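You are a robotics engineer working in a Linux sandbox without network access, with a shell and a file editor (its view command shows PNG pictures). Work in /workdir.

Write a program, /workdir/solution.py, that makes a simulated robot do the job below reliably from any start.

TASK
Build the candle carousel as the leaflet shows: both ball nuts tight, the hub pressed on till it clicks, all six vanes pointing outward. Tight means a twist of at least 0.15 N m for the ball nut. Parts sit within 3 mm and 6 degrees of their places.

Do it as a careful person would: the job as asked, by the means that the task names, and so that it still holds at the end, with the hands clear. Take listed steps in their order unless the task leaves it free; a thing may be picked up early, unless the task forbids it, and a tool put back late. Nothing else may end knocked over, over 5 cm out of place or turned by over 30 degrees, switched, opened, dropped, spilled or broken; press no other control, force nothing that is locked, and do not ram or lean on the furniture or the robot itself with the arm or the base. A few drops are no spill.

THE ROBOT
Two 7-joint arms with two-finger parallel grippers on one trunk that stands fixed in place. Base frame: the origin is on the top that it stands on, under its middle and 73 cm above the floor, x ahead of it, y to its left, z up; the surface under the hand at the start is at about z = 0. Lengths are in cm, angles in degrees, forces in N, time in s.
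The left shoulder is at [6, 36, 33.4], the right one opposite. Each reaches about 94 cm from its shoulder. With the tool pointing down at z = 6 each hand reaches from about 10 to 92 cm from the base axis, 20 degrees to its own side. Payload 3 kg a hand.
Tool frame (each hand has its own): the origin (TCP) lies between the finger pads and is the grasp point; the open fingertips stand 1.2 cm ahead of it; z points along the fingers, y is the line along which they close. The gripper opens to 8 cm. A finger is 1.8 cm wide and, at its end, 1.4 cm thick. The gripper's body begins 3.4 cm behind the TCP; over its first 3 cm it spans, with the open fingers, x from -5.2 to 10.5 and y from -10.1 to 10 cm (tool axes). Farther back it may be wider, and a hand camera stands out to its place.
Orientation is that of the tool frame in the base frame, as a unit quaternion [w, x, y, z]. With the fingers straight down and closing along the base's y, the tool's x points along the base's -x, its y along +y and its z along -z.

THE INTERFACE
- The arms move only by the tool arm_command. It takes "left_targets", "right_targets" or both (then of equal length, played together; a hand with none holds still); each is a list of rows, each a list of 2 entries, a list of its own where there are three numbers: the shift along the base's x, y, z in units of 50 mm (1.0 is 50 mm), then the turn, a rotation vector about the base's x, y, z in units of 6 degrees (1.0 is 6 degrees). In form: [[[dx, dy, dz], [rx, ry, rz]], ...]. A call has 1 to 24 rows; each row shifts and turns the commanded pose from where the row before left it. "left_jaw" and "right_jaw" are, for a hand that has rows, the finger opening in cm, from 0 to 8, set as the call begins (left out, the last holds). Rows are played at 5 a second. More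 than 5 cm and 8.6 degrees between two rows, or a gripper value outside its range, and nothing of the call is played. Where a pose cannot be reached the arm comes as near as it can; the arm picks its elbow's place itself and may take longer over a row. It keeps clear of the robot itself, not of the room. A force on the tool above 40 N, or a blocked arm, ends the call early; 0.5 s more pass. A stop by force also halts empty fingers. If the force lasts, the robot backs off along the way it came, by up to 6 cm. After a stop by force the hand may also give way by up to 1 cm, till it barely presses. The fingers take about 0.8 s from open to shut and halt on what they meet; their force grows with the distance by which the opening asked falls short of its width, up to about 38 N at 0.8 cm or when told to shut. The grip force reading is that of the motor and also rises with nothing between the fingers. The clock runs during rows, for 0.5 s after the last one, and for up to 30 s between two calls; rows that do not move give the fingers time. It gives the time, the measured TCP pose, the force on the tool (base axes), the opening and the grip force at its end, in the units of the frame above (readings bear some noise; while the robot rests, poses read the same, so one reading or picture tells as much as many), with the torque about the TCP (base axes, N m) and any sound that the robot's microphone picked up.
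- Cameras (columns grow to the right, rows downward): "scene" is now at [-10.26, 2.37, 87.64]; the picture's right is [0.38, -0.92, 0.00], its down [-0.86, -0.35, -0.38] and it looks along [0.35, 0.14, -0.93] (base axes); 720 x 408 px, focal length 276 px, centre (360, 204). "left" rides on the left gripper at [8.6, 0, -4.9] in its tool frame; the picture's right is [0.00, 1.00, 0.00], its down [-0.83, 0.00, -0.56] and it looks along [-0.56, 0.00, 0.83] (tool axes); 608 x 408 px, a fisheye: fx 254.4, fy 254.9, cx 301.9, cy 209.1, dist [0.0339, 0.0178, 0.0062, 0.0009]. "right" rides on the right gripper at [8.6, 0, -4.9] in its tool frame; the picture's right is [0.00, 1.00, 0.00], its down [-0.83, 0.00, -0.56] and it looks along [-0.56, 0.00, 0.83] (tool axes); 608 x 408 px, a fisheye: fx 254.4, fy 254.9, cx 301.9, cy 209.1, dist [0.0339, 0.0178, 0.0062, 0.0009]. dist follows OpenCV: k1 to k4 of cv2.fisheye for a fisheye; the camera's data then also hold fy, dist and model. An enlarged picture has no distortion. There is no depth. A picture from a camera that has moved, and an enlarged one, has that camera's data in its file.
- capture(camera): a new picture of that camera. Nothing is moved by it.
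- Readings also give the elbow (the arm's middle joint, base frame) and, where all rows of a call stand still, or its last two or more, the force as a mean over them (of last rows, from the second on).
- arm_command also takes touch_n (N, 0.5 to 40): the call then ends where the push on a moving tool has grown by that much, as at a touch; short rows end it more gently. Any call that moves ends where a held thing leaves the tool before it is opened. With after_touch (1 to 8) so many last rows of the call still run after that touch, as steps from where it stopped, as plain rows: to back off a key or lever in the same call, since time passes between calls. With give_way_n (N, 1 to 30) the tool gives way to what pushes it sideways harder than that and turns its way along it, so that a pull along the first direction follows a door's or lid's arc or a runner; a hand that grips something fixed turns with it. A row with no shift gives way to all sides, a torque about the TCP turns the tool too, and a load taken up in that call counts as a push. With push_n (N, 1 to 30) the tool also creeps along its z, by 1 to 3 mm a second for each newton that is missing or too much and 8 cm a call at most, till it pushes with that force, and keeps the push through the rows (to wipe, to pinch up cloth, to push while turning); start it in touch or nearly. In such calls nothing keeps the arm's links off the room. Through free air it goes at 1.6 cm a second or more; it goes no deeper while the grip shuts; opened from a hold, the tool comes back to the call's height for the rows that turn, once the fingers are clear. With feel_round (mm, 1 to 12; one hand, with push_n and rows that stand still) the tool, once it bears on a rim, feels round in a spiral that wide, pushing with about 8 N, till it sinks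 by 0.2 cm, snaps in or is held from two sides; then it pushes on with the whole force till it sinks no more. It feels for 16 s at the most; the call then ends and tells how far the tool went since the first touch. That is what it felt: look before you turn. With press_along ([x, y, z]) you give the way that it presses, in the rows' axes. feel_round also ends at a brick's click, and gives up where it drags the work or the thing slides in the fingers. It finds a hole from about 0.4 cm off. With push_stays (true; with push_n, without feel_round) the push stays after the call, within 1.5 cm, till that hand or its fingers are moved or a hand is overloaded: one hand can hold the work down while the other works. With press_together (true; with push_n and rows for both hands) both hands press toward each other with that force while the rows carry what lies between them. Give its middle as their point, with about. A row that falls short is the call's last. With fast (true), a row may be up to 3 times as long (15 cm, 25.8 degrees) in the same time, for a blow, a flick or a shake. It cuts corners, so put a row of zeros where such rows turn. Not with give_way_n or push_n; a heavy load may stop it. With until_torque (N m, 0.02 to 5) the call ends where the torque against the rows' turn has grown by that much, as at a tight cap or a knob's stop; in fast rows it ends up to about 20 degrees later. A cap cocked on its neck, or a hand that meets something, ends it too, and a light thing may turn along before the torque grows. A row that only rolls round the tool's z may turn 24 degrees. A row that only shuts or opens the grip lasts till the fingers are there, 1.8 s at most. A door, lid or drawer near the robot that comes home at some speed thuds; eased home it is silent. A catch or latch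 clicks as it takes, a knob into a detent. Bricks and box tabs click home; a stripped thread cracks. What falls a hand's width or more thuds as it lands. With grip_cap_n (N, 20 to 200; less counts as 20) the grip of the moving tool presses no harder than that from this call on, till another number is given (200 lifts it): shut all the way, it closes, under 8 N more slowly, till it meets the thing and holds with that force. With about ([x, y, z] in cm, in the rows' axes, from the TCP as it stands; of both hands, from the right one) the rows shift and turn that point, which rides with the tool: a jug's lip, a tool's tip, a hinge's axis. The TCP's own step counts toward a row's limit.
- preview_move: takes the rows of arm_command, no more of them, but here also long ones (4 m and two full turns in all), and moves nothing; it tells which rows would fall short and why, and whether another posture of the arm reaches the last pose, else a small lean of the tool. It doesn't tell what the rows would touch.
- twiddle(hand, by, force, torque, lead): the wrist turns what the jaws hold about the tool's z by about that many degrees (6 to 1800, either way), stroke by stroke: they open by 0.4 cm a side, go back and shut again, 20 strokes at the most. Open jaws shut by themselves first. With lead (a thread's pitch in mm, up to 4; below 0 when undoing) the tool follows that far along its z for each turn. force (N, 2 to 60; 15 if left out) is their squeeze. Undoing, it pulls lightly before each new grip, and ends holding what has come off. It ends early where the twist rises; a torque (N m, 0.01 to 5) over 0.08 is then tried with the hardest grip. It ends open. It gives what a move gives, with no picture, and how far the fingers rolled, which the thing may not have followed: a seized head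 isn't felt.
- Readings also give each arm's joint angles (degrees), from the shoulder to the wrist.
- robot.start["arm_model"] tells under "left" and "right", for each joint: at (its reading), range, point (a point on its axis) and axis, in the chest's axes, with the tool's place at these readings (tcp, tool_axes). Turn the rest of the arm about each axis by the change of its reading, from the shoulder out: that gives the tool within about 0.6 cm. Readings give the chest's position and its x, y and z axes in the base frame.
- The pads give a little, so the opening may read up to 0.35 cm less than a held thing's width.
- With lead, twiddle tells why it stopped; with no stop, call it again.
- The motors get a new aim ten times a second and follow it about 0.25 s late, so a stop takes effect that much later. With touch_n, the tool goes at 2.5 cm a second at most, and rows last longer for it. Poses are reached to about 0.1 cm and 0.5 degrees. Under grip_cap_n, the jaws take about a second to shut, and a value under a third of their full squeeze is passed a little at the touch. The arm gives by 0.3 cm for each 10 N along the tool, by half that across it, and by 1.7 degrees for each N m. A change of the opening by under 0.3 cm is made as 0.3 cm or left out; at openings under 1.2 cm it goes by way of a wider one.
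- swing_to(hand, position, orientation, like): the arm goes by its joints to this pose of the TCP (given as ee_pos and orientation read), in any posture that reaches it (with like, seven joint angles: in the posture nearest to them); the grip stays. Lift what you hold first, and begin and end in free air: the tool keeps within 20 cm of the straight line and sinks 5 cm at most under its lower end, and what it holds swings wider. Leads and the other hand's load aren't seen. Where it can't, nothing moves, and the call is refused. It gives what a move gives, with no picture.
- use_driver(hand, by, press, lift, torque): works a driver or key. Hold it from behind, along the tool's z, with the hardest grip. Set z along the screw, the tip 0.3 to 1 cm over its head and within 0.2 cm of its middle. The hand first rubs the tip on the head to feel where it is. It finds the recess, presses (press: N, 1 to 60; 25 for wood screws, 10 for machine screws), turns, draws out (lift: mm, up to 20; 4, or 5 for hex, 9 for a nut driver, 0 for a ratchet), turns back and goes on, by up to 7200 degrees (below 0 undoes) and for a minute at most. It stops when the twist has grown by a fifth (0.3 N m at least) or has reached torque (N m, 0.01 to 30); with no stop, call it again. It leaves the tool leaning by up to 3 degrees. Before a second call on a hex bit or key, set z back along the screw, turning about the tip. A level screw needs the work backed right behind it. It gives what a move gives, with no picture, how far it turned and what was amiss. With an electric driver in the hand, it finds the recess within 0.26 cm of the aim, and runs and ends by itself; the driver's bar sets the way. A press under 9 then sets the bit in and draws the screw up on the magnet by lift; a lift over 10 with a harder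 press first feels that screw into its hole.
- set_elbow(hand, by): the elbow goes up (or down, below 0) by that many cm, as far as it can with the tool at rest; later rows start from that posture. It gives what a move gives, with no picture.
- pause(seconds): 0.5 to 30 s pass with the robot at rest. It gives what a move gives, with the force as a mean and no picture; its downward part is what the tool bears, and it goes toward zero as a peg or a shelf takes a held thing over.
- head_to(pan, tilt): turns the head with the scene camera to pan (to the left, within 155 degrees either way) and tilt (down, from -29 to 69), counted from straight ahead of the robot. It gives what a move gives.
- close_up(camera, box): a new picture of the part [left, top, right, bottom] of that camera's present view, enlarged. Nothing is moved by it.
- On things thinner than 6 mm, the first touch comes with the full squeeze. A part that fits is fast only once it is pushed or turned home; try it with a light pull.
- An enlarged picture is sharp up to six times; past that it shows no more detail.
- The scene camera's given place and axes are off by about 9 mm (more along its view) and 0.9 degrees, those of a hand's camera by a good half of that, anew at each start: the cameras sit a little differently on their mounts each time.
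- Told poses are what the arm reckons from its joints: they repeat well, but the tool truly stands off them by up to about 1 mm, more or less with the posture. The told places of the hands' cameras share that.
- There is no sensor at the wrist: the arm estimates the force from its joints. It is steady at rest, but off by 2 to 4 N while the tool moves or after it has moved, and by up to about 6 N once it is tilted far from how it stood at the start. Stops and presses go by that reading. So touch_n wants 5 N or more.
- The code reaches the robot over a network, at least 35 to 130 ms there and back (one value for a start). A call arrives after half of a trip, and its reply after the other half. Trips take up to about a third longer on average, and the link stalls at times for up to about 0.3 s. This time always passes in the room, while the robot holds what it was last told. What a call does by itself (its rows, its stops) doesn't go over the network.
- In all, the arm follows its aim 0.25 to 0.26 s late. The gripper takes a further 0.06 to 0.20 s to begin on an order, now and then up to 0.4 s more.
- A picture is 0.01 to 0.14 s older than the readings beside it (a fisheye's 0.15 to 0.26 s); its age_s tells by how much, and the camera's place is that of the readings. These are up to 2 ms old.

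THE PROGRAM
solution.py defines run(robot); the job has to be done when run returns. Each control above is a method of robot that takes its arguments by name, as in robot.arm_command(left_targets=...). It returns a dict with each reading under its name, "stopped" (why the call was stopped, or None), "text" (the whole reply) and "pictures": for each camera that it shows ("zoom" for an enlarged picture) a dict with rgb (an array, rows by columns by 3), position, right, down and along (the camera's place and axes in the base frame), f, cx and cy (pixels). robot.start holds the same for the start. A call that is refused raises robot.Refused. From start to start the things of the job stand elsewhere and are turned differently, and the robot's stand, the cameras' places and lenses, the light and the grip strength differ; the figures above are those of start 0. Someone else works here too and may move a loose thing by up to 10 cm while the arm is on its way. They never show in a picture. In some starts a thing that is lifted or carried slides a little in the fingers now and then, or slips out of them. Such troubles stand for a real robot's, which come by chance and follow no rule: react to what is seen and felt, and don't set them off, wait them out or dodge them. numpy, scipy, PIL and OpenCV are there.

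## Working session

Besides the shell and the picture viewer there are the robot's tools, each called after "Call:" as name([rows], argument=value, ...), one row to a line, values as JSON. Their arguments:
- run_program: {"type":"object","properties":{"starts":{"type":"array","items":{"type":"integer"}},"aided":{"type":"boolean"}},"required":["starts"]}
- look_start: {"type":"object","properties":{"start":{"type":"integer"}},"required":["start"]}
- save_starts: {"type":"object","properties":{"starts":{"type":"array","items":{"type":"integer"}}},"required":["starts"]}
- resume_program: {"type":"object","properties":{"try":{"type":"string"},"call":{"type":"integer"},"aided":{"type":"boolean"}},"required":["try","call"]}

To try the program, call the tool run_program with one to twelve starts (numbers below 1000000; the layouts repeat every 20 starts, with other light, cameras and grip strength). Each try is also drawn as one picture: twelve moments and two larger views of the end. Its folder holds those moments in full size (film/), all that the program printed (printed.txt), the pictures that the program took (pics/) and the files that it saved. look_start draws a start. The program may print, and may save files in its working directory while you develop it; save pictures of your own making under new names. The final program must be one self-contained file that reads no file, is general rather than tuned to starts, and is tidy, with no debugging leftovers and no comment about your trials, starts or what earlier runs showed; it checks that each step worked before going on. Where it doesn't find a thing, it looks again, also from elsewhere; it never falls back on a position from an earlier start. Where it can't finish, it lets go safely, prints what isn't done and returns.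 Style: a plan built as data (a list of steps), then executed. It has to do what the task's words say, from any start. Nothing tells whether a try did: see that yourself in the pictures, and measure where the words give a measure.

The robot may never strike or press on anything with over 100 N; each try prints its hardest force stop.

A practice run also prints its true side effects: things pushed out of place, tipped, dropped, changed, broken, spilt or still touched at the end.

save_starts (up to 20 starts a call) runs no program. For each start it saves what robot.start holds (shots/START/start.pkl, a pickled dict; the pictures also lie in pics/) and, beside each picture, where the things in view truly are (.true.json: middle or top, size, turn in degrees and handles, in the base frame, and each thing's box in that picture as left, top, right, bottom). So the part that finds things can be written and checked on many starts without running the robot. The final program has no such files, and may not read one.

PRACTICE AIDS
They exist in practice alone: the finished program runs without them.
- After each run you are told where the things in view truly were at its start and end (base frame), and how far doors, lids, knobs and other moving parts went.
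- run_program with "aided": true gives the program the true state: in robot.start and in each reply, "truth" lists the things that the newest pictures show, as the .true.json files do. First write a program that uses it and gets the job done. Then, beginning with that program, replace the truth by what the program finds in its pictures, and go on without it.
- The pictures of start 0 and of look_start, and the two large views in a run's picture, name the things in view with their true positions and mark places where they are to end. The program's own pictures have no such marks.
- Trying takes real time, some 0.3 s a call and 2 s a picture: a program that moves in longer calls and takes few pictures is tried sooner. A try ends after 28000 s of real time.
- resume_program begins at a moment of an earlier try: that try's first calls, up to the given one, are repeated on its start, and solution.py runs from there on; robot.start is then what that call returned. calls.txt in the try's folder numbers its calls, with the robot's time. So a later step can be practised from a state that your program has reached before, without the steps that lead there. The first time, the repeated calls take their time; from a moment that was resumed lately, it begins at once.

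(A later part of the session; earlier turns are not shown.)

```bash
cd /workdir && ctx(){ n=$(grep -n "TROUBLE $2" runs/051_start$1/log.txt | sed -n "${5:-1}p" | cut -d: -f1); echo "== $1 $2"; sed -n "$((n-$3)),$((n+$4))p" runs/051_start$1/log.txt | grep -v "^SAID\|^STATE" | sed "s/'press_along': \[0, 0, -1\]//; s/arm_c //" | cut -c1-170; }; ctx 81 "the hub sits" 10 22; ctx 81 "the vane did" 10 8; ctx 98 "the left hand met" 8 6; ctx 84 "the tree has sl" 6 14;  ctx 88 "the hub has sl" 6 14
```

```text
== 81 the hub sits
  #692 l 4 {'touch_n': 10} t 1075.2 [33.93  7.83 20.49] F [ 0.3 -0.3  1.6] g 5.67   
  fit hub [105] m 0.33 [33.91  7.84 18.92] d [0. 0. 0.] [ 0.  -0.   0.3] lean 0.35
  fit hub [105] m 0.11 [33.85  7.   19.5 ] d [-0.01  0.3  -0.28] [21.1 -0.8 -0.3] lean 54.22
  fit hub [105] m 0.13 [33.88  7.27 18.53] d [ 0.02  0.33 -0.8 ] [23.2 -1.  -0.4] lean 27.12
  fit hub [105] m 0.34 [33.91  7.87 18.94] d [ 0.02  0.53 -0.09] [25.2 -1.   0.3] lean 0.16
  fit hub [105] m 0.35 [33.91  7.87 18.94] d [0.   0.03 0.02] [0.2 0.  0.3] lean 0.15
  fit hub [105] m 0.6 [33.91  8.03 20.01] d [-0.02 -0.3   0.98] [-5.5  0.9  1.1] lean 19.13
  fit hub [105] m 0.4 [33.9   8.4  20.05] d [-0.05 -0.33  0.71] [ 8.1 -0.6 -1.5] lean 57.74
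  fit hub [105] m 0.33 [34.    9.11 19.7 ] d [ 0.04  0.15 -0.1 ] [11.1 -0.5 -1.7] lean 85.75
TROUBLE the hub sits askew in the fingers
  #696 l 1  t 1079.0 [33.9   7.86 22.56] F [ 0.6 -0.5  0.2] g 5.67   
  #697 swing l 0  t 1081.0 [33.89  7.81 20.92] F [ 0.9 -1.3 -0.5] g 5.67   
  fit hub [106] m 0.23 [33.87  7.87 20.4 ] d [0.01 0.02 0.01] [0.1 0.2 0. ] lean 0.04
  fit hub [106] m 0.2 [33.85  7.44 20.59] d [-0.   -0.16  0.25] [ 3.8 -0.3  0.1] lean 71.3
  fit hub [106] m 0.49 [33.86  7.35 19.44] d [ 0.   -0.34 -0.88] [30.9 -1.8  0.7] lean 19.19
  fit hub [106] m 0.49 [33.86  7.36 19.44] d [-0.   -0.42 -0.89] [ 6.  -0.5  0.7] lean 19.07
  fit hub [106] m 0.42 [33.86  7.4  19.54] d [-0.01 -0.46 -0.85] [-21.    0.8   0.5] lean 21.12
  fit hub [106] m 0.49 [33.9   8.04 20.28] d [ 0.03  0.14 -0.2 ] [14.  -1.7 -2.3] lean 39.01
  fit hub [106] m 0.41 [33.88  8.35 19.5 ] d [ 0.01  0.45 -1.07] [16.7 -1.  -0.6] lean 66.59
  fit hub [106] m 0.41 [33.83  8.53 19.6 ] d [-0.04  0.66 -1.06] [-8.4  0.5  0.2] lean 66.45
TROUBLE the hub sits askew in the fingers
  #702 l 1  t 1085.9 [33.84  7.83 22.91] F [ 0.5  0.1 -1.5] g 5.67   
  #703 swing l 0  t 1087.9 [33.89  7.79 21.96] F [ 0.  -1.4 -0.1] g 5.67   
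  #706 l 5  t 1090.8 [32.09  6.02 21.9 ] F [ 0.6 -0.8 -0.9] g 5.67   
  fit hub [107] m 0.51 [32.06  6.05 20.36] d [-0.01 -0.   -0.  ] [-0.1 -0.   0.7] lean 0.45
  fit hub [107] m 0.5 [32.06  6.04 20.35] d [-0.01 -0.02 -0.01] [-0.3 -0.1  0.7] lean 0.6
  fit ? [107] m 0.84 [33.8   7.77 -0.03] d [-0.03 -0.01 -0.03] [ 0.   0.  -0.7] lean 0.04
  fit foot [107] m 0.7 [33.79  7.79 -0.09] d [-0.01  0.02 -0.06] [ 0.  -0.1  0.7] lean 0.07
  fit ? [107] m 0.66 [33.81  7.82  0.49] d [0.02 0.03 0.03] [-0.1  0.1  0.7] lean 0.13
== 81 the vane did
  #911 l 4 {'touch_n': 12} t 1415.1 [29.76 42.57  7.03] F [-0.1 -1.7  1.6] g 2.01   
  fit vane [140] m 0.65 [29.69 44.07  0.48] d [-0.05  0.17  0.05] [-0.9  0.2  0.2] lean 0.41
  #915 l 1  t 1417.6 [29.69 42.73  7.05] F [-0.2 -1.2  1.4] g 2.01   
  #916 l 9 {'touch_n': 8} t 1420.1 [29.64 42.8   3.78] F [-0.1 -1.3  2.4] g 2.01   
  fit vane [141, 140] m 0.62 [29.65 44.11  0.46] d [-0.03  0.04 -0.02] [0.2 0.5 0.1] lean 0.86
  #918 l 3  t 1421.6 [29.75 42.78  3.57] F [-0.7 -0.9  2.1] g 2.01   
  #919 l 3  t 1422.8 [29.69 42.85  3.58] F [-0.7 -0.6  2.2] g 2.01   
  #920 l 2 {'left_jaw': 0.0} t 1424.2 [29.69 42.85  3.57] F [-0.9 -0.5  2.1] g 0.72   
  #921 l 5  t 1425.1 [29.7  42.88  3.63] F [-1.2 -1.2  1.9] g 0.72 in row 2 (left hand): the arm was blocked (arm near the robot's body); t  
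TROUBLE the vane did not come up
  #924 l 1  t 1428.1 [29.67 42.84  5.63] F [-1.2 -1.8  1.6] g 0.72   
  #925 preview left hand would fall short: row 1 (row 1: joint 5, 6 at its end (1 is at the shoulder); short by 4.0 cm and 0.0 degrees; no clear posture reaches the last 
  #927 l 5  t 1430.0 [29.67 42.88 15.5 ] F [-0.7 -0.6  1.1] g 0.72   
  #928 swing l 0  t 1433.0 [34.33 46.69 21.79] F [-3.1 -1.5  0.6] g 0.72   
  #929 swing l 0  t 1435.2 [58.51 36.08 20.42] F [-4.7 -2.   0.4] g 0.72   
  #930 swing l 0  t 1437.8 [58.02 27.08 29.57] F [-2.3 -1.9  1.8] g 0.72   
  #931 swing l 0  t 1440.0 [32.67  7.85 48.33] F [ 1.7 -1.5  1.8] g 0.72   
== 98 the left hand met
  #262 swing l 0  t 377.8 [32.01 12.81 27.92] F [-1.8 -0.2 -0.3] g 2.38   
  #263 swing l 0  t 379.3 [28.77 11.49 17.3 ] F [-1.1  0.1  0.5] g 2.38   
  REFUSED swing_to it found no way there; nothing moved [118.   6. -51. 170. -94.  50.  -7.] [108.1, -19.8, -41.6, 168.9, -89.6, 66.1, -24.2]
  REFUSED swing_to it found no way there; nothing moved [113.  -7. -46. 169. -92.  58. -16.] [108.1, -19.8, -41.6, 168.9, -89.6, 66.1, -24.2]
  #265 l 5 {'touch_n': 12} t 382.5 [27.65 13.59 12.15] F [-2.3  0.8  1.4] g 2.38   
  REFUSED swing_to it found no way there; nothing moved [118.   6. -51. 170. -94.  50.  -7.] [106.2, -6.1, -39.2, 169.3, -91.3, 57.4, -15.6]
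  #267 l 5 {'touch_n': 12} t 384.0 [27.64 14.23 11.39] F [-1.8  0.3 -0.7] g 2.38 in row 2 (left hand): the arm was blocked (arm near the robot's body); t  
TROUBLE the left hand met something
  #270 l 1  t 386.3 [27.63 14.23 11.38] F [-1.3 -0.3  0.6] g 2.38 in row 1 (left hand): the arm was blocked (arm near the robot's body); t  
  #271 preview left hand would fall short: row 1 (row 1: the arm would meet the robot's body; short by 3.9 cm and 0.0 degrees; another posture of the arm reaches the last
  #273 l 4  t 387.1 [27.63 14.23 11.38] F [-1.3 -0.2  0.6] g 2.38 in row 1 (left hand): the arm was blocked (arm near the robot's body); t  
  #274 swing l 0  t 389.5 [29.84 11.39 28.52] F [-0.8 -1.2  0. ] g 2.38   
  #275 swing l 0  t 391.5 [31.25 19.23 30.81] F [-1.6 -2.7 -0.5] g 2.38   
== 84 the tree has sl
  #270 r 3  t 391.2 [ 39.11 -28.22   3.02] F [0.7 0.5 1.3] g 3.88   
  #271 r 3  t 392.4 [ 39.12 -28.23   3.02] F [1.1 0.7 1. ] g 3.88   
  #272 r 3  t 393.6 [ 39.17 -28.22   3.02] F [0.3 0.  0.6] g 3.88   
  #273 r 2 {'right_jaw': 0.0} t 395.0 [ 39.17 -28.23   3.01] F [0.3 0.  0.6] g 2.38   
  #274 r 8  t 396.7 [ 39.3  -28.14   7.11] F [ 0.7  0.2 -0.2] g 0.0 in row 6 (right hand): the held thing left the tool; the commanded pose   
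TROUBLE the tree has slipped out of the fingers
  #276 r 2 {'right_jaw': 3.9} t 399.8 [ 39.29 -28.15   7.09] F [ 0.7  0.1 -0.2] g 3.88   
  #278 r 8  t 402.1 [ 39.22 -28.2   22.04] F [ 0.9  0.3 -0.7] g 3.88   
  #279 swing r 0  t 404.0 [ 37.76 -28.37  35.37] F [ 0.9  0.2 -2.4] g 3.88   
  #282 swing r 0  t 407.3 [ 38.53 -29.48  35.31] F [-1.6  1.2 -0.1] g 3.88   
  fit hub [57, 56] m 0.89 [ 51.88 -24.19  -0.  ] d [ 0.08 -0.12  0.01] [-0. -0. -0.] lean 0.03
  fit pillar [56] m 0.83 [ 31.84 -11.35  -0.03] d [ 0.03 -0.04 -0.02] [ 0.1 -0.  -0. ] lean 0.07
  fit ball nut [56, 57] m 0.99 [ 26.43 -25.45  -0.04] d [ 0.03 -0.01 -0.05] [ 0.  0. -0.] lean 0.03
  fit ball nut [57, 56] m 0.98 [ 43.79 -33.12  -0.14] d [ 0.06 -0.07 -0.05] [ 0. -0.  0.] lean 0.02
  fit pillar [56, 57] m 0.76 [ 29.58 -19.11  -0.04] d [ 0.09 -0.13 -0.01] [0.1 0.  0. ] lean 0.04
  found [('tree', 39.0, -28.4, 0.4, 0, 0)]
WAY tree [ 39.   -28.39   0.37] right tilt -55 yaws 30 166 cost 2.25 0.55 1.49 [ 20.  24.  -1. 128.  -9.  82.  -6.] [ 84.  24.  -3. 135. -71.  59. -26.] cpu 4.61
  #285 r 2 {'right_jaw': 3.9} t 415.5 [ 38.53 -29.49  35.31] F [-1.6  1.3 -0.1] g 3.88   
  #286 swing r 0  t 417.3 [ 41.11 -27.98  23.27] F [-0.4 -0.8  0.8] g 3.88   
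== 88 the hub has sl
  #701 l 7  t 1059.4 [ 56.26 -12.57   6.8 ] F [0.5 0.4 0. ] g 5.71   
  fit hub [110] m 0.67 [ 56.3  -12.63   5.23] d [-0.   -0.02  0.01] [-0.  -0.1  0.1] lean 0.21
  fit hub [110] m 0.66 [ 56.31 -12.64   5.24] d [ 0.01 -0.03  0.02] [-0.1 -0.1  0. ] lean 0.24
  #703 swing l 0  t 1061.3 [ 56.31 -12.57  19.84] F [0.8 0.5 0. ] g 5.67   
  #704 swing l 0  t 1062.6 [54.86 -7.27 22.35] F [0.8 2.3 3.4] g 0.88 (left hand): the held thing left the tool; the commanded pose is now the ['heard: thud'] 
TROUBLE the hub has slipped out of the fingers
  #706 l 2 {'left_jaw': 7.1} t 1066.0 [54.7  -7.45 22.07] F [-0.7  0.8  0.1] g 7.11   
  #707 swing l 0  t 1069.5 [50.52 -7.06 28.01] F [0.5 0.4 1. ] g 7.11   
  #708 swing l 0  t 1072.7 [44.66 -7.23 35.4 ] F [0.6 0.5 0.5] g 7.11   
  #711 swing l 0  t 1076.0 [45.35 -6.14 35.35] F [-1.5  0.8  0.3] g 7.11   
  found [('hub', 56.2, -9.4, 0.0, -29, 0)]
WAY hub [56.23 -9.4   0.  ] left tilt 0 yaws 31 -1 cost 0.22 0.0 0.0 [42. 43.  0. 96. -0. 41. 73.] [ 30. -22.   0. 160.  -0.  42.  30.] cpu 0.67
  #714 l 2 {'left_jaw': 7.1} t 1080.3 [45.33 -6.15 35.36] F [-1.4  0.7  0.5] g 7.11   
  #715 swing l 0  t 1083.2 [56.26 -9.41  6.87] F [ 0.5 -0.3  0.8] g 7.11   
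  fit hub [113] m 0.95 [56.23 -9.37 -0.02] d [-0.    0.03 -0.02] [-0.  -0.  -0.1] lean 0.02
  #719 l 1  t 1085.3 [56.26 -9.4   6.82] F [ 0.2 -0.1  0.6] g 7.11   
  #720 l 13 {'touch_n': 8} t 1088.5 [56.21 -9.39  1.73] F [-0.1  0.9  0.6] g 7.11   
  fit hub [114, 113] m 0.83 [56.23 -9.35 -0.05] d [ 0.    0.02 -0.03] [-0.  0. -0.] lean 0.04
  #722 l 3  t 1090.0 [56.21 -9.28  1.38] F [ 0.5 -0.1  1.3] g 7.11   
```

```bash
cd /workdir && wc -l src/*.py && cat src/00_head.py src/10_kit.py src/20_vision.py
```

```text
   108 src/00_head.py
   288 src/10_kit.py
   228 src/20_vision.py
   144 src/25_find.py
    27 src/27_cal.py
    56 src/30_kin.py
   392 src/40_arm.py
   237 src/50_cell.py
   242 src/60_work.py
   480 src/65_build.py
    60 src/70_plan.py
    28 src/80_run.py
  2290 total
"""Builds the candle carousel of the leaflet with two arms and their hand cameras.

Lengths are in cm, angles in degrees, forces in N. Poses are 4 x 4 matrices in the base frame.
The kit is described once as solids; these give the edges that are fitted to the pictures and
the points that the hands keep clear of. PLAN, at the end, lists the leaflet's steps.
"""
import contextlib
import itertools
from dataclasses import dataclass, field

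import cv2
import numpy as np
from scipy.sparse.csgraph import dijkstra
from scipy.spatial import cKDTree
from scipy.spatial.transform import Rotation


class Failed(Exception):
    """A step, or one attempt at it, did not work."""


class Askew(Failed):
    """The held part does not sit in the fingers as planned."""


class Dropped(Failed):
    """The part has left the fingers."""


# ---------------------------------------------------------------------------- geometry

X, Y, Z = np.eye(3)


def unit(v):
    return v / (np.linalg.norm(v, axis=-1, keepdims=True) + 1e-12)


def norm(v):
    return np.linalg.norm(v, axis=-1)


def turn(vector):
    return Rotation.from_rotvec(np.asarray(vector, float), degrees=True).as_matrix()


def turn_vector(matrix):
    return Rotation.from_matrix(matrix).as_rotvec(degrees=True)


def pose(position=(0, 0, 0), axes=None):
    result = np.eye(4)
    result[:3, 3] = position
    if axes is not None:
        result[:3, :3] = axes
    return result


def upright(position, yaw=0.0):
    return pose(position, turn(Z * yaw))


def shifted(frame, shift):
    return pose(frame[:3, 3] + shift, frame[:3, :3])


def raised(frames, height):
    return frames + pose(Z * height) - np.eye(4)


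def inverse(frame):
    return pose(-frame[:3, :3].T @ frame[:3, 3], frame[:3, :3].T)


def place(frame, points):
    """Points given in a frame, in the axes that the frame is given in."""
    return np.asarray(points, float) @ frame[:3, :3].T + frame[:3, 3]


def yaw_of(frame):
    return np.degrees(np.arctan2(frame[1, 0], frame[0, 0]))


def angle_between(a, b):
    return np.degrees(np.arccos(np.clip(np.sum(unit(a) * unit(b), -1), -1, 1)))


def lean_of(frame):
    return angle_between(frame[:3, 2], Z)


def wrap(angle, period=360.0):
    return (angle + period / 2) % period - period / 2


def heading(yaw):
    return np.stack([np.cos(np.radians(yaw)), np.sin(np.radians(yaw)), np.zeros_like(yaw, float)], -1)


def tool_axes(yaw, tilt=0.0):
    """Fingers down, the camera looking toward yaw; a positive tilt swings the fingers that way too."""
    return turn(Z * yaw) @ turn(-Y * tilt) @ np.diag([-1.0, 1.0, -1.0])


def between(a, b, share):
    swing = turn(turn_vector(b[:3, :3] @ a[:3, :3].T) * share)
    return pose(a[:3, 3] + (b[:3, 3] - a[:3, 3]) * share, swing @ a[:3, :3])


# ---------------------------------------------------------------------------- solids

def spaced(a, b, spacing):
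    """Points along the line from a to b."""
    a, b = np.asarray(a, float), np.asarray(b, float)
    count = max(1, int(np.ceil(norm(b - a) / spacing)))
    return a + (np.arange(count)[:, None] + 0.5) / count * (b - a)


def edge_rows(points, tangents, one_face, other_face, sharp):
    """Edge points, one to a row, each with its direction, its two faces' normals and its sharpness."""
    columns = np.broadcast_arrays(points, tangents, one_face, other_face)
    flag = np.full(columns[0].shape[:-1] + (1,), float(sharp))
    return np.concatenate([*columns, flag], -1).reshape(-1, 13)


def around(radius, spacing):
    count = int(np.clip(2 * np.pi * radius / spacing, 16, 160))
    return heading(np.arange(count) * 360.0 / count)


class Turned:
    """A solid turned about an upright axis; the profile lists (radius, height) from the bottom up."""

    def __init__(self, profile, at=(0, 0)):
        self.profile = np.array([(0, profile[0][1]), *profile, (0, profile[-1][1])], float)
        self.frame = pose((*at, 0))
        radius = self.profile[:, 0].max()
        self.bounds = np.array([(-radius, -radius, profile[0][1]), (radius, radius, profile[-1][1])])

    def holds(self, points):
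        radii, heights = self.profile[1:-1].T
        radius = np.interp(points[..., 2], heights + 1e-6 * np.arange(len(heights)), radii, left=0, right=0)
        return norm(points[..., :2]) < radius

    def surface(self, spacing):
        rings = np.vstack([self.profile] + [spaced(a, b, spacing) for a, b in zip(self.profile, self.profile[1:])
                                            if norm(b - a) > spacing])
        counts = np.maximum(1, np.ceil(2 * np.pi * rings[:, 0] / spacing).astype(int) + 2 * (rings[:, 0] > 0))
        return np.vstack([heading(np.arange(n) * 360.0 / n) * r + z * Z for (r, z), n in zip(rings, counts)])

    def edges(self, spacing):
        along = unit(np.diff(self.profile, axis=0))
        rows = []

        def normal(k, outward):
            return outward * along[k, 1] - Z * along[k, 0]

        for k, (radius, height) in enumerate(self.profile[1:-1]):
            out = around(radius, spacing)
            if along[k, 0] * along[k + 1, 1] > along[k, 1] * along[k + 1, 0]:
                rows.append(edge_rows(out * radius + Z * height, np.cross(Z, out), normal(k, out),
                                      normal(k + 1, out), along[k] @ along[k + 1] < 0.3))
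        yaws = np.arange(0, 360, 6.0)
        for k in np.flatnonzero(along[:, 1] > 0.1):
            line = spaced(self.profile[k], self.profile[k + 1], spacing)[:, None]
            out = heading(yaws)
            rows.append(edge_rows(out * line[..., :1] + Z * line[..., 1:], out * along[k, 0] + Z * along[k, 1],
                                  normal(k, heading(yaws - 3)), normal(k, heading(yaws + 3)), False))
        return np.vstack(rows)


class Prism:
    """A convex outline, given anticlockwise, drawn out between two heights of its own frame."""

    def __init__(self, outline, low, high, frame=np.eye(4)):
        self.corners = np.array([(x, y, 0) for x, y in outline], float)
        self.sides = np.roll(self.corners, -1, 0) - self.corners
        self.normals = unit(np.cross(self.sides, Z))
        self.low, self.high, self.frame = low, high, frame
        self.bounds = np.array([self.corners.min(0) + Z * low, self.corners.max(0) + Z * high])

    def holds(self, points):
        within = (points @ self.normals.T < np.sum(self.corners * self.normals, 1)).all(-1)
        return within & (points[..., 2] > self.low) & (points[..., 2] < self.high)

    def surface(self, spacing):
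        rim = np.vstack([self.corners] + [spaced(a, a + s, spacing) for a, s in zip(self.corners, self.sides)])
        steps = [np.linspace(a, b, int((b - a) / spacing) + 2) for a, b in self.bounds.T]
        grid = np.array(list(itertools.product(steps[0], steps[1], [(self.low + self.high) / 2])))
        face = grid[self.holds(grid)] * (X + Y)
        return np.vstack([rim + Z * z for z in steps[2]] + [face + Z * self.high])

    def edges(self, spacing):
        rows = []
        for corner, side, normal, before in zip(self.corners, self.sides, self.normals, np.roll(self.normals, 1, 0)):
            line = spaced(corner, corner + side, max(spacing, norm(side) / 24))
            rows.append(edge_rows(line + Z * self.high, unit(side), normal, Z, True))
            rows.append(edge_rows(line + Z * self.low, unit(side), normal, -Z, True))
            rows.append(edge_rows(spaced(corner + Z * self.low, corner + Z * self.high, spacing), Z,
                                  before, normal, before @ normal < 0.3))
        return np.vstack(rows)


def block(xs, ys, zs, frame=np.eye(4)):
    return Prism([(xs[0], ys[0]), (xs[1], ys[0]), (xs[1], ys[1]), (xs[0], ys[1])], *zs, frame)


def bore(x, y, z, radius):
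    """The mouth of a round hole in a top face."""
    return Turned([(radius, z - 1), (radius, z)], (x, y))


def placed_edges(frame, rows):
    rows = np.column_stack([(rows[:, :12].reshape(-1, 3) @ frame[:3, :3].T).reshape(-1, 12), rows[:, 12]])
    rows[:, :3] += frame[:3, 3]
    return rows


class Shape:
    """Some solids with holes in their top faces, or just a hole."""

    def __init__(self, solids, holes=(), grain=0.15, spacing=0.5):
        self.solids, self.holes = solids, holes
        self.cloud = np.vstack([place(s.frame, s.surface(spacing)) for s in solids or holes])
        rows = [placed_edges(s.frame, s.edges(grain)) for s in solids]
        for hole in holes:
            mouth = placed_edges(hole.frame, hole.edges(grain * 0.6))
            mouth = mouth[mouth[:, 11] > 0.99]
            mouth[:, 6:9] = Z
            rows.append(mouth)
        self.edges = np.vstack(rows)
        self.bounds = self.cloud.min(0) - 0.2, self.cloud.max(0) + 0.2

    def holds(self, points):
        held = ((points > self.bounds[0]) & (points < self.bounds[1])).all(-1)
        if held.any():
            held[held] = np.any([s.holds(place(inverse(s.frame), points[held])) for s in self.solids], 0)
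        return held


class Assembly:
    """Several things as one shape, in the frame of the first."""

    def __init__(self, things):
        self.parts = [(thing.kind.shape, inverse(things[0].frame) @ thing.frame) for thing in things]
        self.edges = np.vstack([placed_edges(frame, shape.edges) for shape, frame in self.parts])

    def holds(self, points):
        return np.any([shape.holds(place(inverse(frame), points)) for shape, frame in self.parts], 0)


def boxes_of(solids, frame=np.eye(4)):
    """Each solid's bounding box as (its middle's pose, half its size)."""
    return [(frame @ s.frame @ pose(s.bounds.mean(0)), np.diff(s.bounds, axis=0)[0] / 2) for s in solids]


def hand_shape(gap):
    """The gripper in its tool frame, as (fingers, all behind them)."""
    fingers = []
    for side in (1, -1):
        def across(a, b):
            return sorted((side * (gap / 2 + a), side * (gap / 2 + b)))
        fingers += [Prism([(-0.6, -0.9), (0.9, -0.9), (1.2, -0.55), (1.2, 0.55), (0.9, 0.9), (-0.6, 0.9)],
                          *across(0, 1.4), pose(axes=np.column_stack([Z, X, Y]))),
                    block((-1, 1), across(0.9, 2.1), (-1.9, -0.6)),
                    block((-1.05, 1.05), across(1.1, 2.7), (-3.3, -1.9))]
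    return fingers, HAND_BODY


HAND_BODY = [
    block((-2.1, 2.1), (-10.2, 10.2), (-7, -3.35)),
    block((-2.7, 2.7), (-10.2, 10.2), (-12, -7)),
    block((-5.2, -2), (-1.6, 1.6), (-8.5, -4.4)),
    block((-1.2, 1.2), (-1.3, 1.3), (-2.9, 0.0), pose((8.1, 0, -5.2), turn(Y * -34))),
    block((0, 6.5), (-0.6, 0.6), (-0.6, 0.6), pose((2.3, 0, -9.4), turn(Y * -22))),
    block((-4.2, 4.2), (-4.2, 4.2), (-17, -10.4)),
    block((-2.7, 2.7), (-9, 9), (-15, -12)),
]
HAND_CLOUD = np.vstack([place(solid.frame, solid.surface(1.5)) for solid in HAND_BODY + hand_shape(4.0)[0]])


# ---------------------------------------------------------------------------- the kit

@dataclass(eq=False)
class Kind:
    """A sort of part. Its frame has z up when built in, with the origin at its lowest point.
    `merit` tells how well its colour and edges can be expected to show, `repeat` after what turn it looks the same."""
    name: str
    count: int
    colour: str
    merit: float
    shape: Shape
    repeat: float
    stances: list
    top: float = field(init=False)

    def __post_init__(self):
        self.top = self.shape.cloud[:, 2].max()


@dataclass(eq=False)
class Stance:
    """A way of resting: the part's pose over the table, the heights at which to look for it,
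    the ways it may face, how far its height and lean may differ, and how it may lean on its side."""
    frame: np.ndarray
    faces: tuple
    yaws: tuple = (0,)
    lift: float = 0.1
    lean: tuple = (0.2, 0.2)
    rolls: tuple = (0,)


@dataclass(eq=False)
class Thing:
    """One part, where it was last seen. Once built in, it rides on its carrier, in whose frame its seat is given."""
    kind: Kind
    frame: np.ndarray
    carrier: "Thing" = None
    seat: np.ndarray = None

    @property
    def position(self):
        return self.frame[:3, 3]

    def cloud(self):
        return place(self.frame, self.kind.shape.cloud)

    def rolled_to(self, roll):
        """Its pose when turned about its middle till its y axis rises by that angle."""
        middle = pose(np.mean(self.kind.shape.bounds, 0))
        roll -= np.degrees(np.arcsin(self.frame[2, 1]))
        return self.frame @ middle @ pose(axes=turn(X * roll)) @ inverse(middle)

    def footing(self):
        """The pose that the fingers square up to: not on its side, and no lower than it can stand."""
        level = self.rolled_to(0)
        lowest = max(self.cloud()[:, 2].min(), self.kind.stances[0].frame[2, 3] - 0.05)
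        return raised(level, lowest - place(level, self.kind.shape.cloud)[:, 2].min())


def standing(height, *faces, **more):
    return Stance(pose(Z * height), faces, **more)


FOOT_TOP, ROD_OFFSET, ROD_TOP = 2.0, 7.8, 14.7
CUPS = [(x, y) for x in (-4.35, 4.35) for y in (-6.21, 6.21)]
DISC_TOP, SPINDLE_TOP, TREE_OFFSET, TREE_PEG = 3.15, 17.9, 2.87, 1.0
HUB_TOP, SLOT_OFFSET, VANE_TAB = 1.75, 1.8, 1.48
ROD = [(0.3, FOOT_TOP), (0.3, ROD_TOP - 0.18), (0.2, ROD_TOP)]
BLADE = [(2.61, -0.78), (8.03, -1.73), (8.5, -1.55), (8.77, -1.06), (8.77, 1.06), (8.5, 1.55), (8.03, 1.73), (2.61, 0.78)]
TAB = [(-0.5, 0), (0.5, 0), (0.595, 0.1), (0.595, VANE_TAB), (-0.595, VANE_TAB), (-0.595, 0.1)]

FOOT = Kind("foot", 1, "brown", 0.35, Shape(
    [Turned([(10.3, 0), (10.3, FOOT_TOP)]), Turned(ROD, (-ROD_OFFSET, 0)), Turned(ROD, (ROD_OFFSET, 0))],
    [bore(0, 0, FOOT_TOP, 0.31)] + [bore(x, y, FOOT_TOP, 1.96) for x, y in CUPS], grain=0.35, spacing=0.6),
    180, [standing(0, FOOT_TOP)])
TEALIGHT = Kind("tealight", 4, "white", 0.58, Shape([Turned([(1.895, 0), (1.895, 1.8)])]), 0, [standing(0, 1.8)])
TURNTABLE = Kind("turntable", 1, "white", 0.65, Shape(
    [Turned([(4.52, DISC_TOP - 1.2), (4.52, DISC_TOP)]),
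     Turned([(0.75, DISC_TOP), (0.75, 10.4), (0.42, 10.9), (0.3, 10.9), (0.3, SPINDLE_TOP - 0.2), (0.17, SPINDLE_TOP)]),
     Turned([(0.15, 0), (0.28, 0.2), (0.28, DISC_TOP - 1.2)])],
    [bore(x, 0, DISC_TOP, 0.52) for x in (-TREE_OFFSET, TREE_OFFSET)], grain=0.25),
    180, [standing(0.35, 0.35 + DISC_TOP)])
TREE = Kind("tree", 2, "green", 0.48, Shape(
    [Turned([(0.48, 0), (0.48, TREE_PEG), (1.25, TREE_PEG), (1.25, 2.1), (0.88, 3.0), (1.1, 3.0), (0.58, 4.5),
             (0.8, 4.5), (0.1, 6.15)])]),
    0, [standing(0.4, 3.4)])
PILLAR = Kind("pillar", 2, "pale", 0.32, Shape(
    [Turned([(1.29, 0), (1.29, 0.8), (1.0, 1.2), (1.2, 1.8), (1.0, 2.4), (1.1, 3.5), (1.1, 7.0), (1.0, 8.1),
             (1.2, 8.7), (1.0, 9.3), (1.29, 9.7), (1.29, 10.5)])], [bore(0, 0, 10.5, 0.39)]),
    0, [standing(0, 1, 4, 7, 10.4)])
BEAM = Kind("beam", 1, "brown", 0.62, Shape(
    [block((-9.27, 9.27), (-1.37, 1.37), (0, 1))], [bore(x, 0, 1, 0.37) for x in (-ROD_OFFSET, 0, ROD_OFFSET)]),
    180, [standing(0, 1.5, yaws=range(0, 180, 6), lift=0.8, lean=(4, 4), rolls=(0, -14, 14, -28, 28))])
NUT = Kind("ball nut", 2, "red", 0.68, Shape(
    [Turned([(1.03, 0), (1.03, 0.29), (1.14, 0.31), (1.24, 0.4), (1.24, 1.45), (1.03, 1.86), (0.4, 2.2)])], grain=0.12),
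    0, [standing(0, 1.6)])
HUB = Kind("hub", 1, "red", 0.35, Shape(
    [Turned([(2.85, 0), (2.85, HUB_TOP)]), Turned([(0.65, HUB_TOP), (0.75, 3.49), (0.3, 4.15)])],
    [block((SLOT_OFFSET - 0.61, SLOT_OFFSET + 0.61), (-0.26, 0.26), (HUB_TOP - 1, HUB_TOP), upright((0, 0, 0), yaw))
     for yaw in range(0, 360, 60)]),
    60, [standing(0, HUB_TOP)])
VANE = Kind("vane", 6, "pale", 0.55, Shape(
    [block((-0.63, 3.96), (-0.385, 0.385), (VANE_TAB, VANE_TAB + 1.24)),
     Prism(BLADE, -0.105, 0.105, pose(Z * (VANE_TAB + 0.625), turn(X * 28.8))),
     Prism(TAB, -0.25, 0.25, pose(axes=turn(X * 90)))], spacing=0.35),
    360, [standing(0.47, 2.8, yaws=range(0, 360, 6), lean=(0.5, 1.5))])

RACK_SLOT = Kind("rack slot", 0, "tan", 0.5, Shape([], [block((-0.63, 0.63), (-0.28, 0.28), (VANE_TAB - 1, VANE_TAB))], 0.1),
                 360, [standing(0.47, VANE_TAB)])
HOLDER_HOLE = Kind("holder's hole", 0, "tan", 0.5, Shape([], [bore(0, 0, TREE_PEG, 0.52)], 0.1), 0, [standing(0.4, TREE_PEG)])

LEAFLET = Kind("leaflet", 1, "paper", 0.33, Shape(
    [Prism([(0, 0), (19, 0), (14.3, 26.4)], -21, 21, pose(axes=turn(X * 90)))], grain=0.8, spacing=1.0),
    360, [standing(0, 0.5, yaws=range(-30, 31, 3))])
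LEAFLET_FACE = (pose((7.15, 0, 13.2), turn(Y * 28.5)), np.array([0.2, 21, 15]))

# ---------------------------------------------------------------------------- pictures

def camera_axes(picture):
    return Rotation.from_matrix(np.column_stack([picture["right"], picture["down"], picture["along"]])).as_matrix()


class View:
    """A picture with its camera. The camera's pose is the told one, put right by its mounting error."""

    def __init__(self, picture, told, mounting, blinds=()):
        self.told, self.camera = told, told @ mounting
        self.focal = np.array([picture["f"], picture.get("fy", picture["f"])])
        self.dist = picture.get("dist")
        self.centre = np.array([picture["cx"], picture["cy"]]) - 0.5
        self.rgb = picture["rgb"]
        self.size = np.array(self.rgb.shape[1::-1])
        self.blinds, self.load = blinds, []
        self.cache = {}

    @property
    def eye(self):
        return self.camera[:3, 3]

    def project(self, points):
        local = (points - self.eye) @ self.camera[:3, :3]
        if self.dist is None:
            return local[..., :2] / np.maximum(local[..., 2:], 1e-3) * self.focal + self.centre
        off_axis = norm(local[..., :2]) + 1e-9
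        angle = np.arctan2(off_axis, local[..., 2])
        bent = angle * np.polyval([*self.dist[::-1], 1], angle ** 2)
        return local[..., :2] * (bent / off_axis)[..., None] * self.focal + self.centre

    def shows(self, points, border=3):
        """Which points lie in the picture and are not behind the hand."""
        pixels = self.project(points)
        seen = ((pixels > border) & (pixels < self.size - 1 - border)).all(-1)
        if self.dist is not None:
            seen &= norm(pixels - self.centre) < 0.46 * self.size[0]
        for middle, half in self.blinds:
            start = place(inverse(middle), self.eye)
            way = place(inverse(middle), points) - start + 1e-9
            near, far = (-half - 0.1 - start) / way, (half + 0.1 - start) / way
            enter, leave = np.minimum(near, far).max(-1), np.maximum(near, far).min(-1)
            seen &= ~((enter < leave) & (enter < 1) & (leave > 0))
        return seen

    def pixels_per_cm(self, point):
        toward = unit(point - self.eye)
        sideways = unit(np.cross(toward, self.camera[:3, 1]))
        return norm(self.project(point + 0.1 * sideways) - self.project(point)) * 10

    def sample(self, image, pixels):
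        flat = pixels.reshape(-1, 2).astype(np.float32)
        padded = np.zeros((-(-len(flat) // 1000) * 1000, 2), np.float32)
        padded[:len(flat)] = flat
        values = cv2.remap(image, padded.reshape(-1, 1000, 2), None, cv2.INTER_LINEAR,
                           borderMode=cv2.BORDER_REPLICATE)
        return values.reshape(-1, *image.shape[2:])[:len(flat)].reshape(*pixels.shape[:-1], *image.shape[2:])

    def tones(self, blur):
        """Brightness and two colour differences, weighted so that colour edges stand out from shadows."""
        if blur not in self.cache:
            mix = np.array([[0.33, 0.34, 0.33], [1.2, -1.2, 0], [0.6, 0.6, -1.2]], np.float32)
            self.cache = {blur: cv2.GaussianBlur(self.rgb.astype(np.float32) @ mix.T, (0, 0), blur)}
        return self.cache[blur]


def outline(view, shape, frame, others=()):
    """The edges of a shape that show in the view, as points and directions in the shape's frame."""
    rows = shape.edges
    toward = place(inverse(frame), view.eye) - rows[:, :3]
    one, other = (np.sum(rows[:, k:k + 3] * toward, 1) > 0 for k in (6, 9))
    chosen = (one != other) | (one & (rows[:, 12] > 0))
    points, tangents, toward = rows[chosen, :3], rows[chosen, 3:6], toward[chosen]
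    world = place(frame, points)
    steps = np.minimum(np.r_[0.2:3:0.2, 3:28:0.5], norm(toward)[:, None])
    rays = points[:, None] + unit(toward)[:, None] * steps[..., None]
    hidden = shape.holds(rays).any(1) | (world[:, 2] < -0.5) | ~view.shows(world)
    for thing in [*others, *view.load]:
        hidden |= thing.kind.shape.holds(place(inverse(thing.frame) @ frame, rays)).any(1)
    return points[~hidden], tangents[~hidden]


def edge_normals(view, points, tangents):
    pixels = view.project(points)
    along = unit(view.project(points + 0.01 * tangents) - pixels)
    return pixels, along, along[..., ::-1] * (1, -1)


def contrast(step, level):
    """How clearly a step between two tones is an edge, from 0 to 1."""
    strength = norm(step) / (1.5 + 0.03 * level)
    return strength ** 2 / (strength ** 2 + 1.5)


def nearest_edges(view, points, tangents, reach):
    """Where the picture has an edge across each point, within reach pixels; its normal and weight."""
    pixels, along, normals = edge_normals(view, points, tangents)
    steps = np.arange(-reach - 1, reach + 1.01, 0.5)
    strip = pixels[:, None] + steps[:, None] * normals[:, None]
    tones = np.mean([view.sample(view.tones(0.8), strip + k * along[:, None]) for k in (-1.5, 0, 1.5)], 0)
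    change, steps = tones[:, 2:] - tones[:, :-2], steps[1:-1]
    slope = norm(change)
    peaks = (slope[:, 1:-1] >= slope[:, 2:]) & (slope[:, 1:-1] >= slope[:, :-2])
    merit = peaks * slope[:, 1:-1] * np.exp(-(steps[1:-1] / reach) ** 2)
    rows, best = np.arange(len(points)), merit.argmax(1) + 1
    before, at, after = (slope[rows, best + k] for k in (-1, 0, 1))
    offset = steps[best] + np.clip(0.25 * (before - after) / np.minimum(before - 2 * at + after, -1e-6), -0.5, 0.5)
    weights = contrast(change[rows, best], tones[rows, best + 1, 0]) * (merit.max(1) > 0)
    return pixels + offset[:, None] * normals, normals, weights


def edge_score(view, points, tangents, blur):
    """How well the picture's edges follow each of many sets of points, from 0 to 1."""
    pixels, along, normals = edge_normals(view, points, tangents)
    tones = view.tones(blur)
    a, b, c, d = (view.sample(tones, pixels + blur * way) for way in (normals, -normals, along, -along))
    across, lengthwise = norm(a - b) ** 2, norm(c - d) ** 2
    return (contrast((a - b) / 2, a[..., 0]) * np.maximum(across - lengthwise, 0) / (across + lengthwise + 1e-6)).mean(-1)


@dataclass
class Freedom:
    """How a pose may differ from the one expected: shifts and turns about a pivot, with their likely sizes."""
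    pivot: np.ndarray
    spread: np.ndarray
    search: np.ndarray

    def apply(self, change, frame):
        return self.pivot @ pose(change[:3], turn(change[3:])) @ inverse(self.pivot) @ frame


def resting(frame, search, swing=0.0, lift=0.1, lean=0.2):
    """The freedom of a thing that stands about there. The lean may be given about its x and y apart."""
    return Freedom(upright(frame[:3, 3], yaw_of(frame)), np.r_[search, search, lift, lean * np.ones(2), swing],
                   np.array([search, search, lift * (lift > 0.3), 0, 0, swing]))


@dataclass
class Sighting:
    frame: np.ndarray
    match: float

    def sure(self, thing):
        """The pose, if the pictures bear it out."""
        if self.match < 0.3:
            raise Failed(f"the {thing.kind.name} is not where it was")
        return self.frame


def coarse_search(view, shape, frame, freedom, others):
    """The change of pose, out of a grid within the freedom's search range, that best meets the edges."""
    points, tangents = outline(view, shape, frame, others)
    if len(points) < 12:
        return np.zeros(6)
    every = -(-len(points) // 140)
    local = inverse(freedom.pivot) @ frame
    points, tangents = place(local, points[::every]), tangents[::every] @ local[:3, :3].T
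    scale = view.pixels_per_cm(place(freedom.pivot, points.mean(0)))
    lever = np.r_[1, 1, 1, [np.radians(norm(np.cross(axis, points)).mean()) for axis in (X, Y, Z)]]
    spans = freedom.search * lever * scale
    step = 1.5
    while np.prod(2 * np.ceil(spans / step) + 1) > 2500:
        step *= 1.15
    centres = [np.zeros(6)]
    while True:
        ticks = [np.arange(-n, n + 1) * step / scale / arm for n, arm in zip(np.ceil(spans / step), lever)]
        changes = np.vstack([centre + np.array(list(itertools.product(*ticks))) for centre in centres])
        axes = freedom.pivot[:3, :3] @ turn(changes[:, 3:])
        moved = points @ axes.transpose(0, 2, 1) + place(freedom.pivot, changes[:, :3])[:, None]
        scores = edge_score(view, moved, tangents @ axes.transpose(0, 2, 1), round(max(1.0, 0.6 * step) * 2) / 2)
        scores -= 0.02 * np.sum((changes / np.maximum(freedom.search, 1e-6)) ** 2, 1)
        if step <= 1.5:
            return changes[scores.argmax()]
        centres = changes[np.argsort(-scores)[:6]]
        spans, step = np.minimum(spans, step / 2), step / 2


def fit(views, shape, frame, freedom, others=()):
    """The pose near the expected one in which the shape's edges meet those of the pictures."""
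    values = np.r_[coarse_search(views[0], shape, frame, freedom, others), 0.0]
    match = 0.0
    for reach in (5, 4, 3, 2.5, 2):
        now, found = freedom.apply(values[:6], frame), []
        for view in views:
            points, tangents = outline(view, shape, now, others)
            if len(points) >= 12:
                found.append((view, points, *nearest_edges(view, place(now, points), tangents @ now[:3, :3].T, reach)))
        if not found:
            return Sighting(frame, 0.0)
        middle = found[0][1].mean(0)

        def misses(trial):
            """The last value lets the thing look a little larger or smaller than it is known to be."""
            moved = freedom.apply(trial[:6], frame)
            return np.concatenate([
                np.sum((view.project(place(moved, points + (points - middle) * trial[6] / 100)) - pixels) * normals, 1)
                for view, points, pixels, normals, _ in found])

        weights = np.concatenate([item[-1] for item in found])
        values = settle(misses, values, weights, np.r_[freedom.spread, SIZE_DOUBT], reach / 4)
        match = np.mean(weights * (abs(misses(values)) < 1.2))
    return Sighting(freedom.apply(values[:6], frame), match)


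SIZE_DOUBT = 0.3


def plainest(sightings):
    """The first of the sightings that is about as good as the best."""
    sightings = list(sightings)
    return next(one for one in sightings if one.match > max(other.match for other in sightings) - 0.06)


def settle(misses, values, weights, spread, tolerance):
    """Robust least squares for values that are expected near zero; those with no spread stay zero."""
    values, free = values.copy(), np.flatnonzero(spread)
    miss = misses(values)
    slopes = np.column_stack([(misses(values + 1e-3 * np.eye(len(values))[k]) - miss) / 1e-3 for k in free])
    step = np.zeros(len(free))
    for _ in range(6):
        trust = weights / (1 + ((miss + slopes @ step) / tolerance) ** 2) * 25 / len(miss) / 0.4 ** 2
        stiffness = slopes.T @ (slopes * trust[:, None]) + np.diag(spread[free] ** -2.0)
        step = -np.linalg.solve(stiffness, slopes.T @ (trust * miss) + values[free] / spread[free] ** 2)
    values[free] += step
    return values
```

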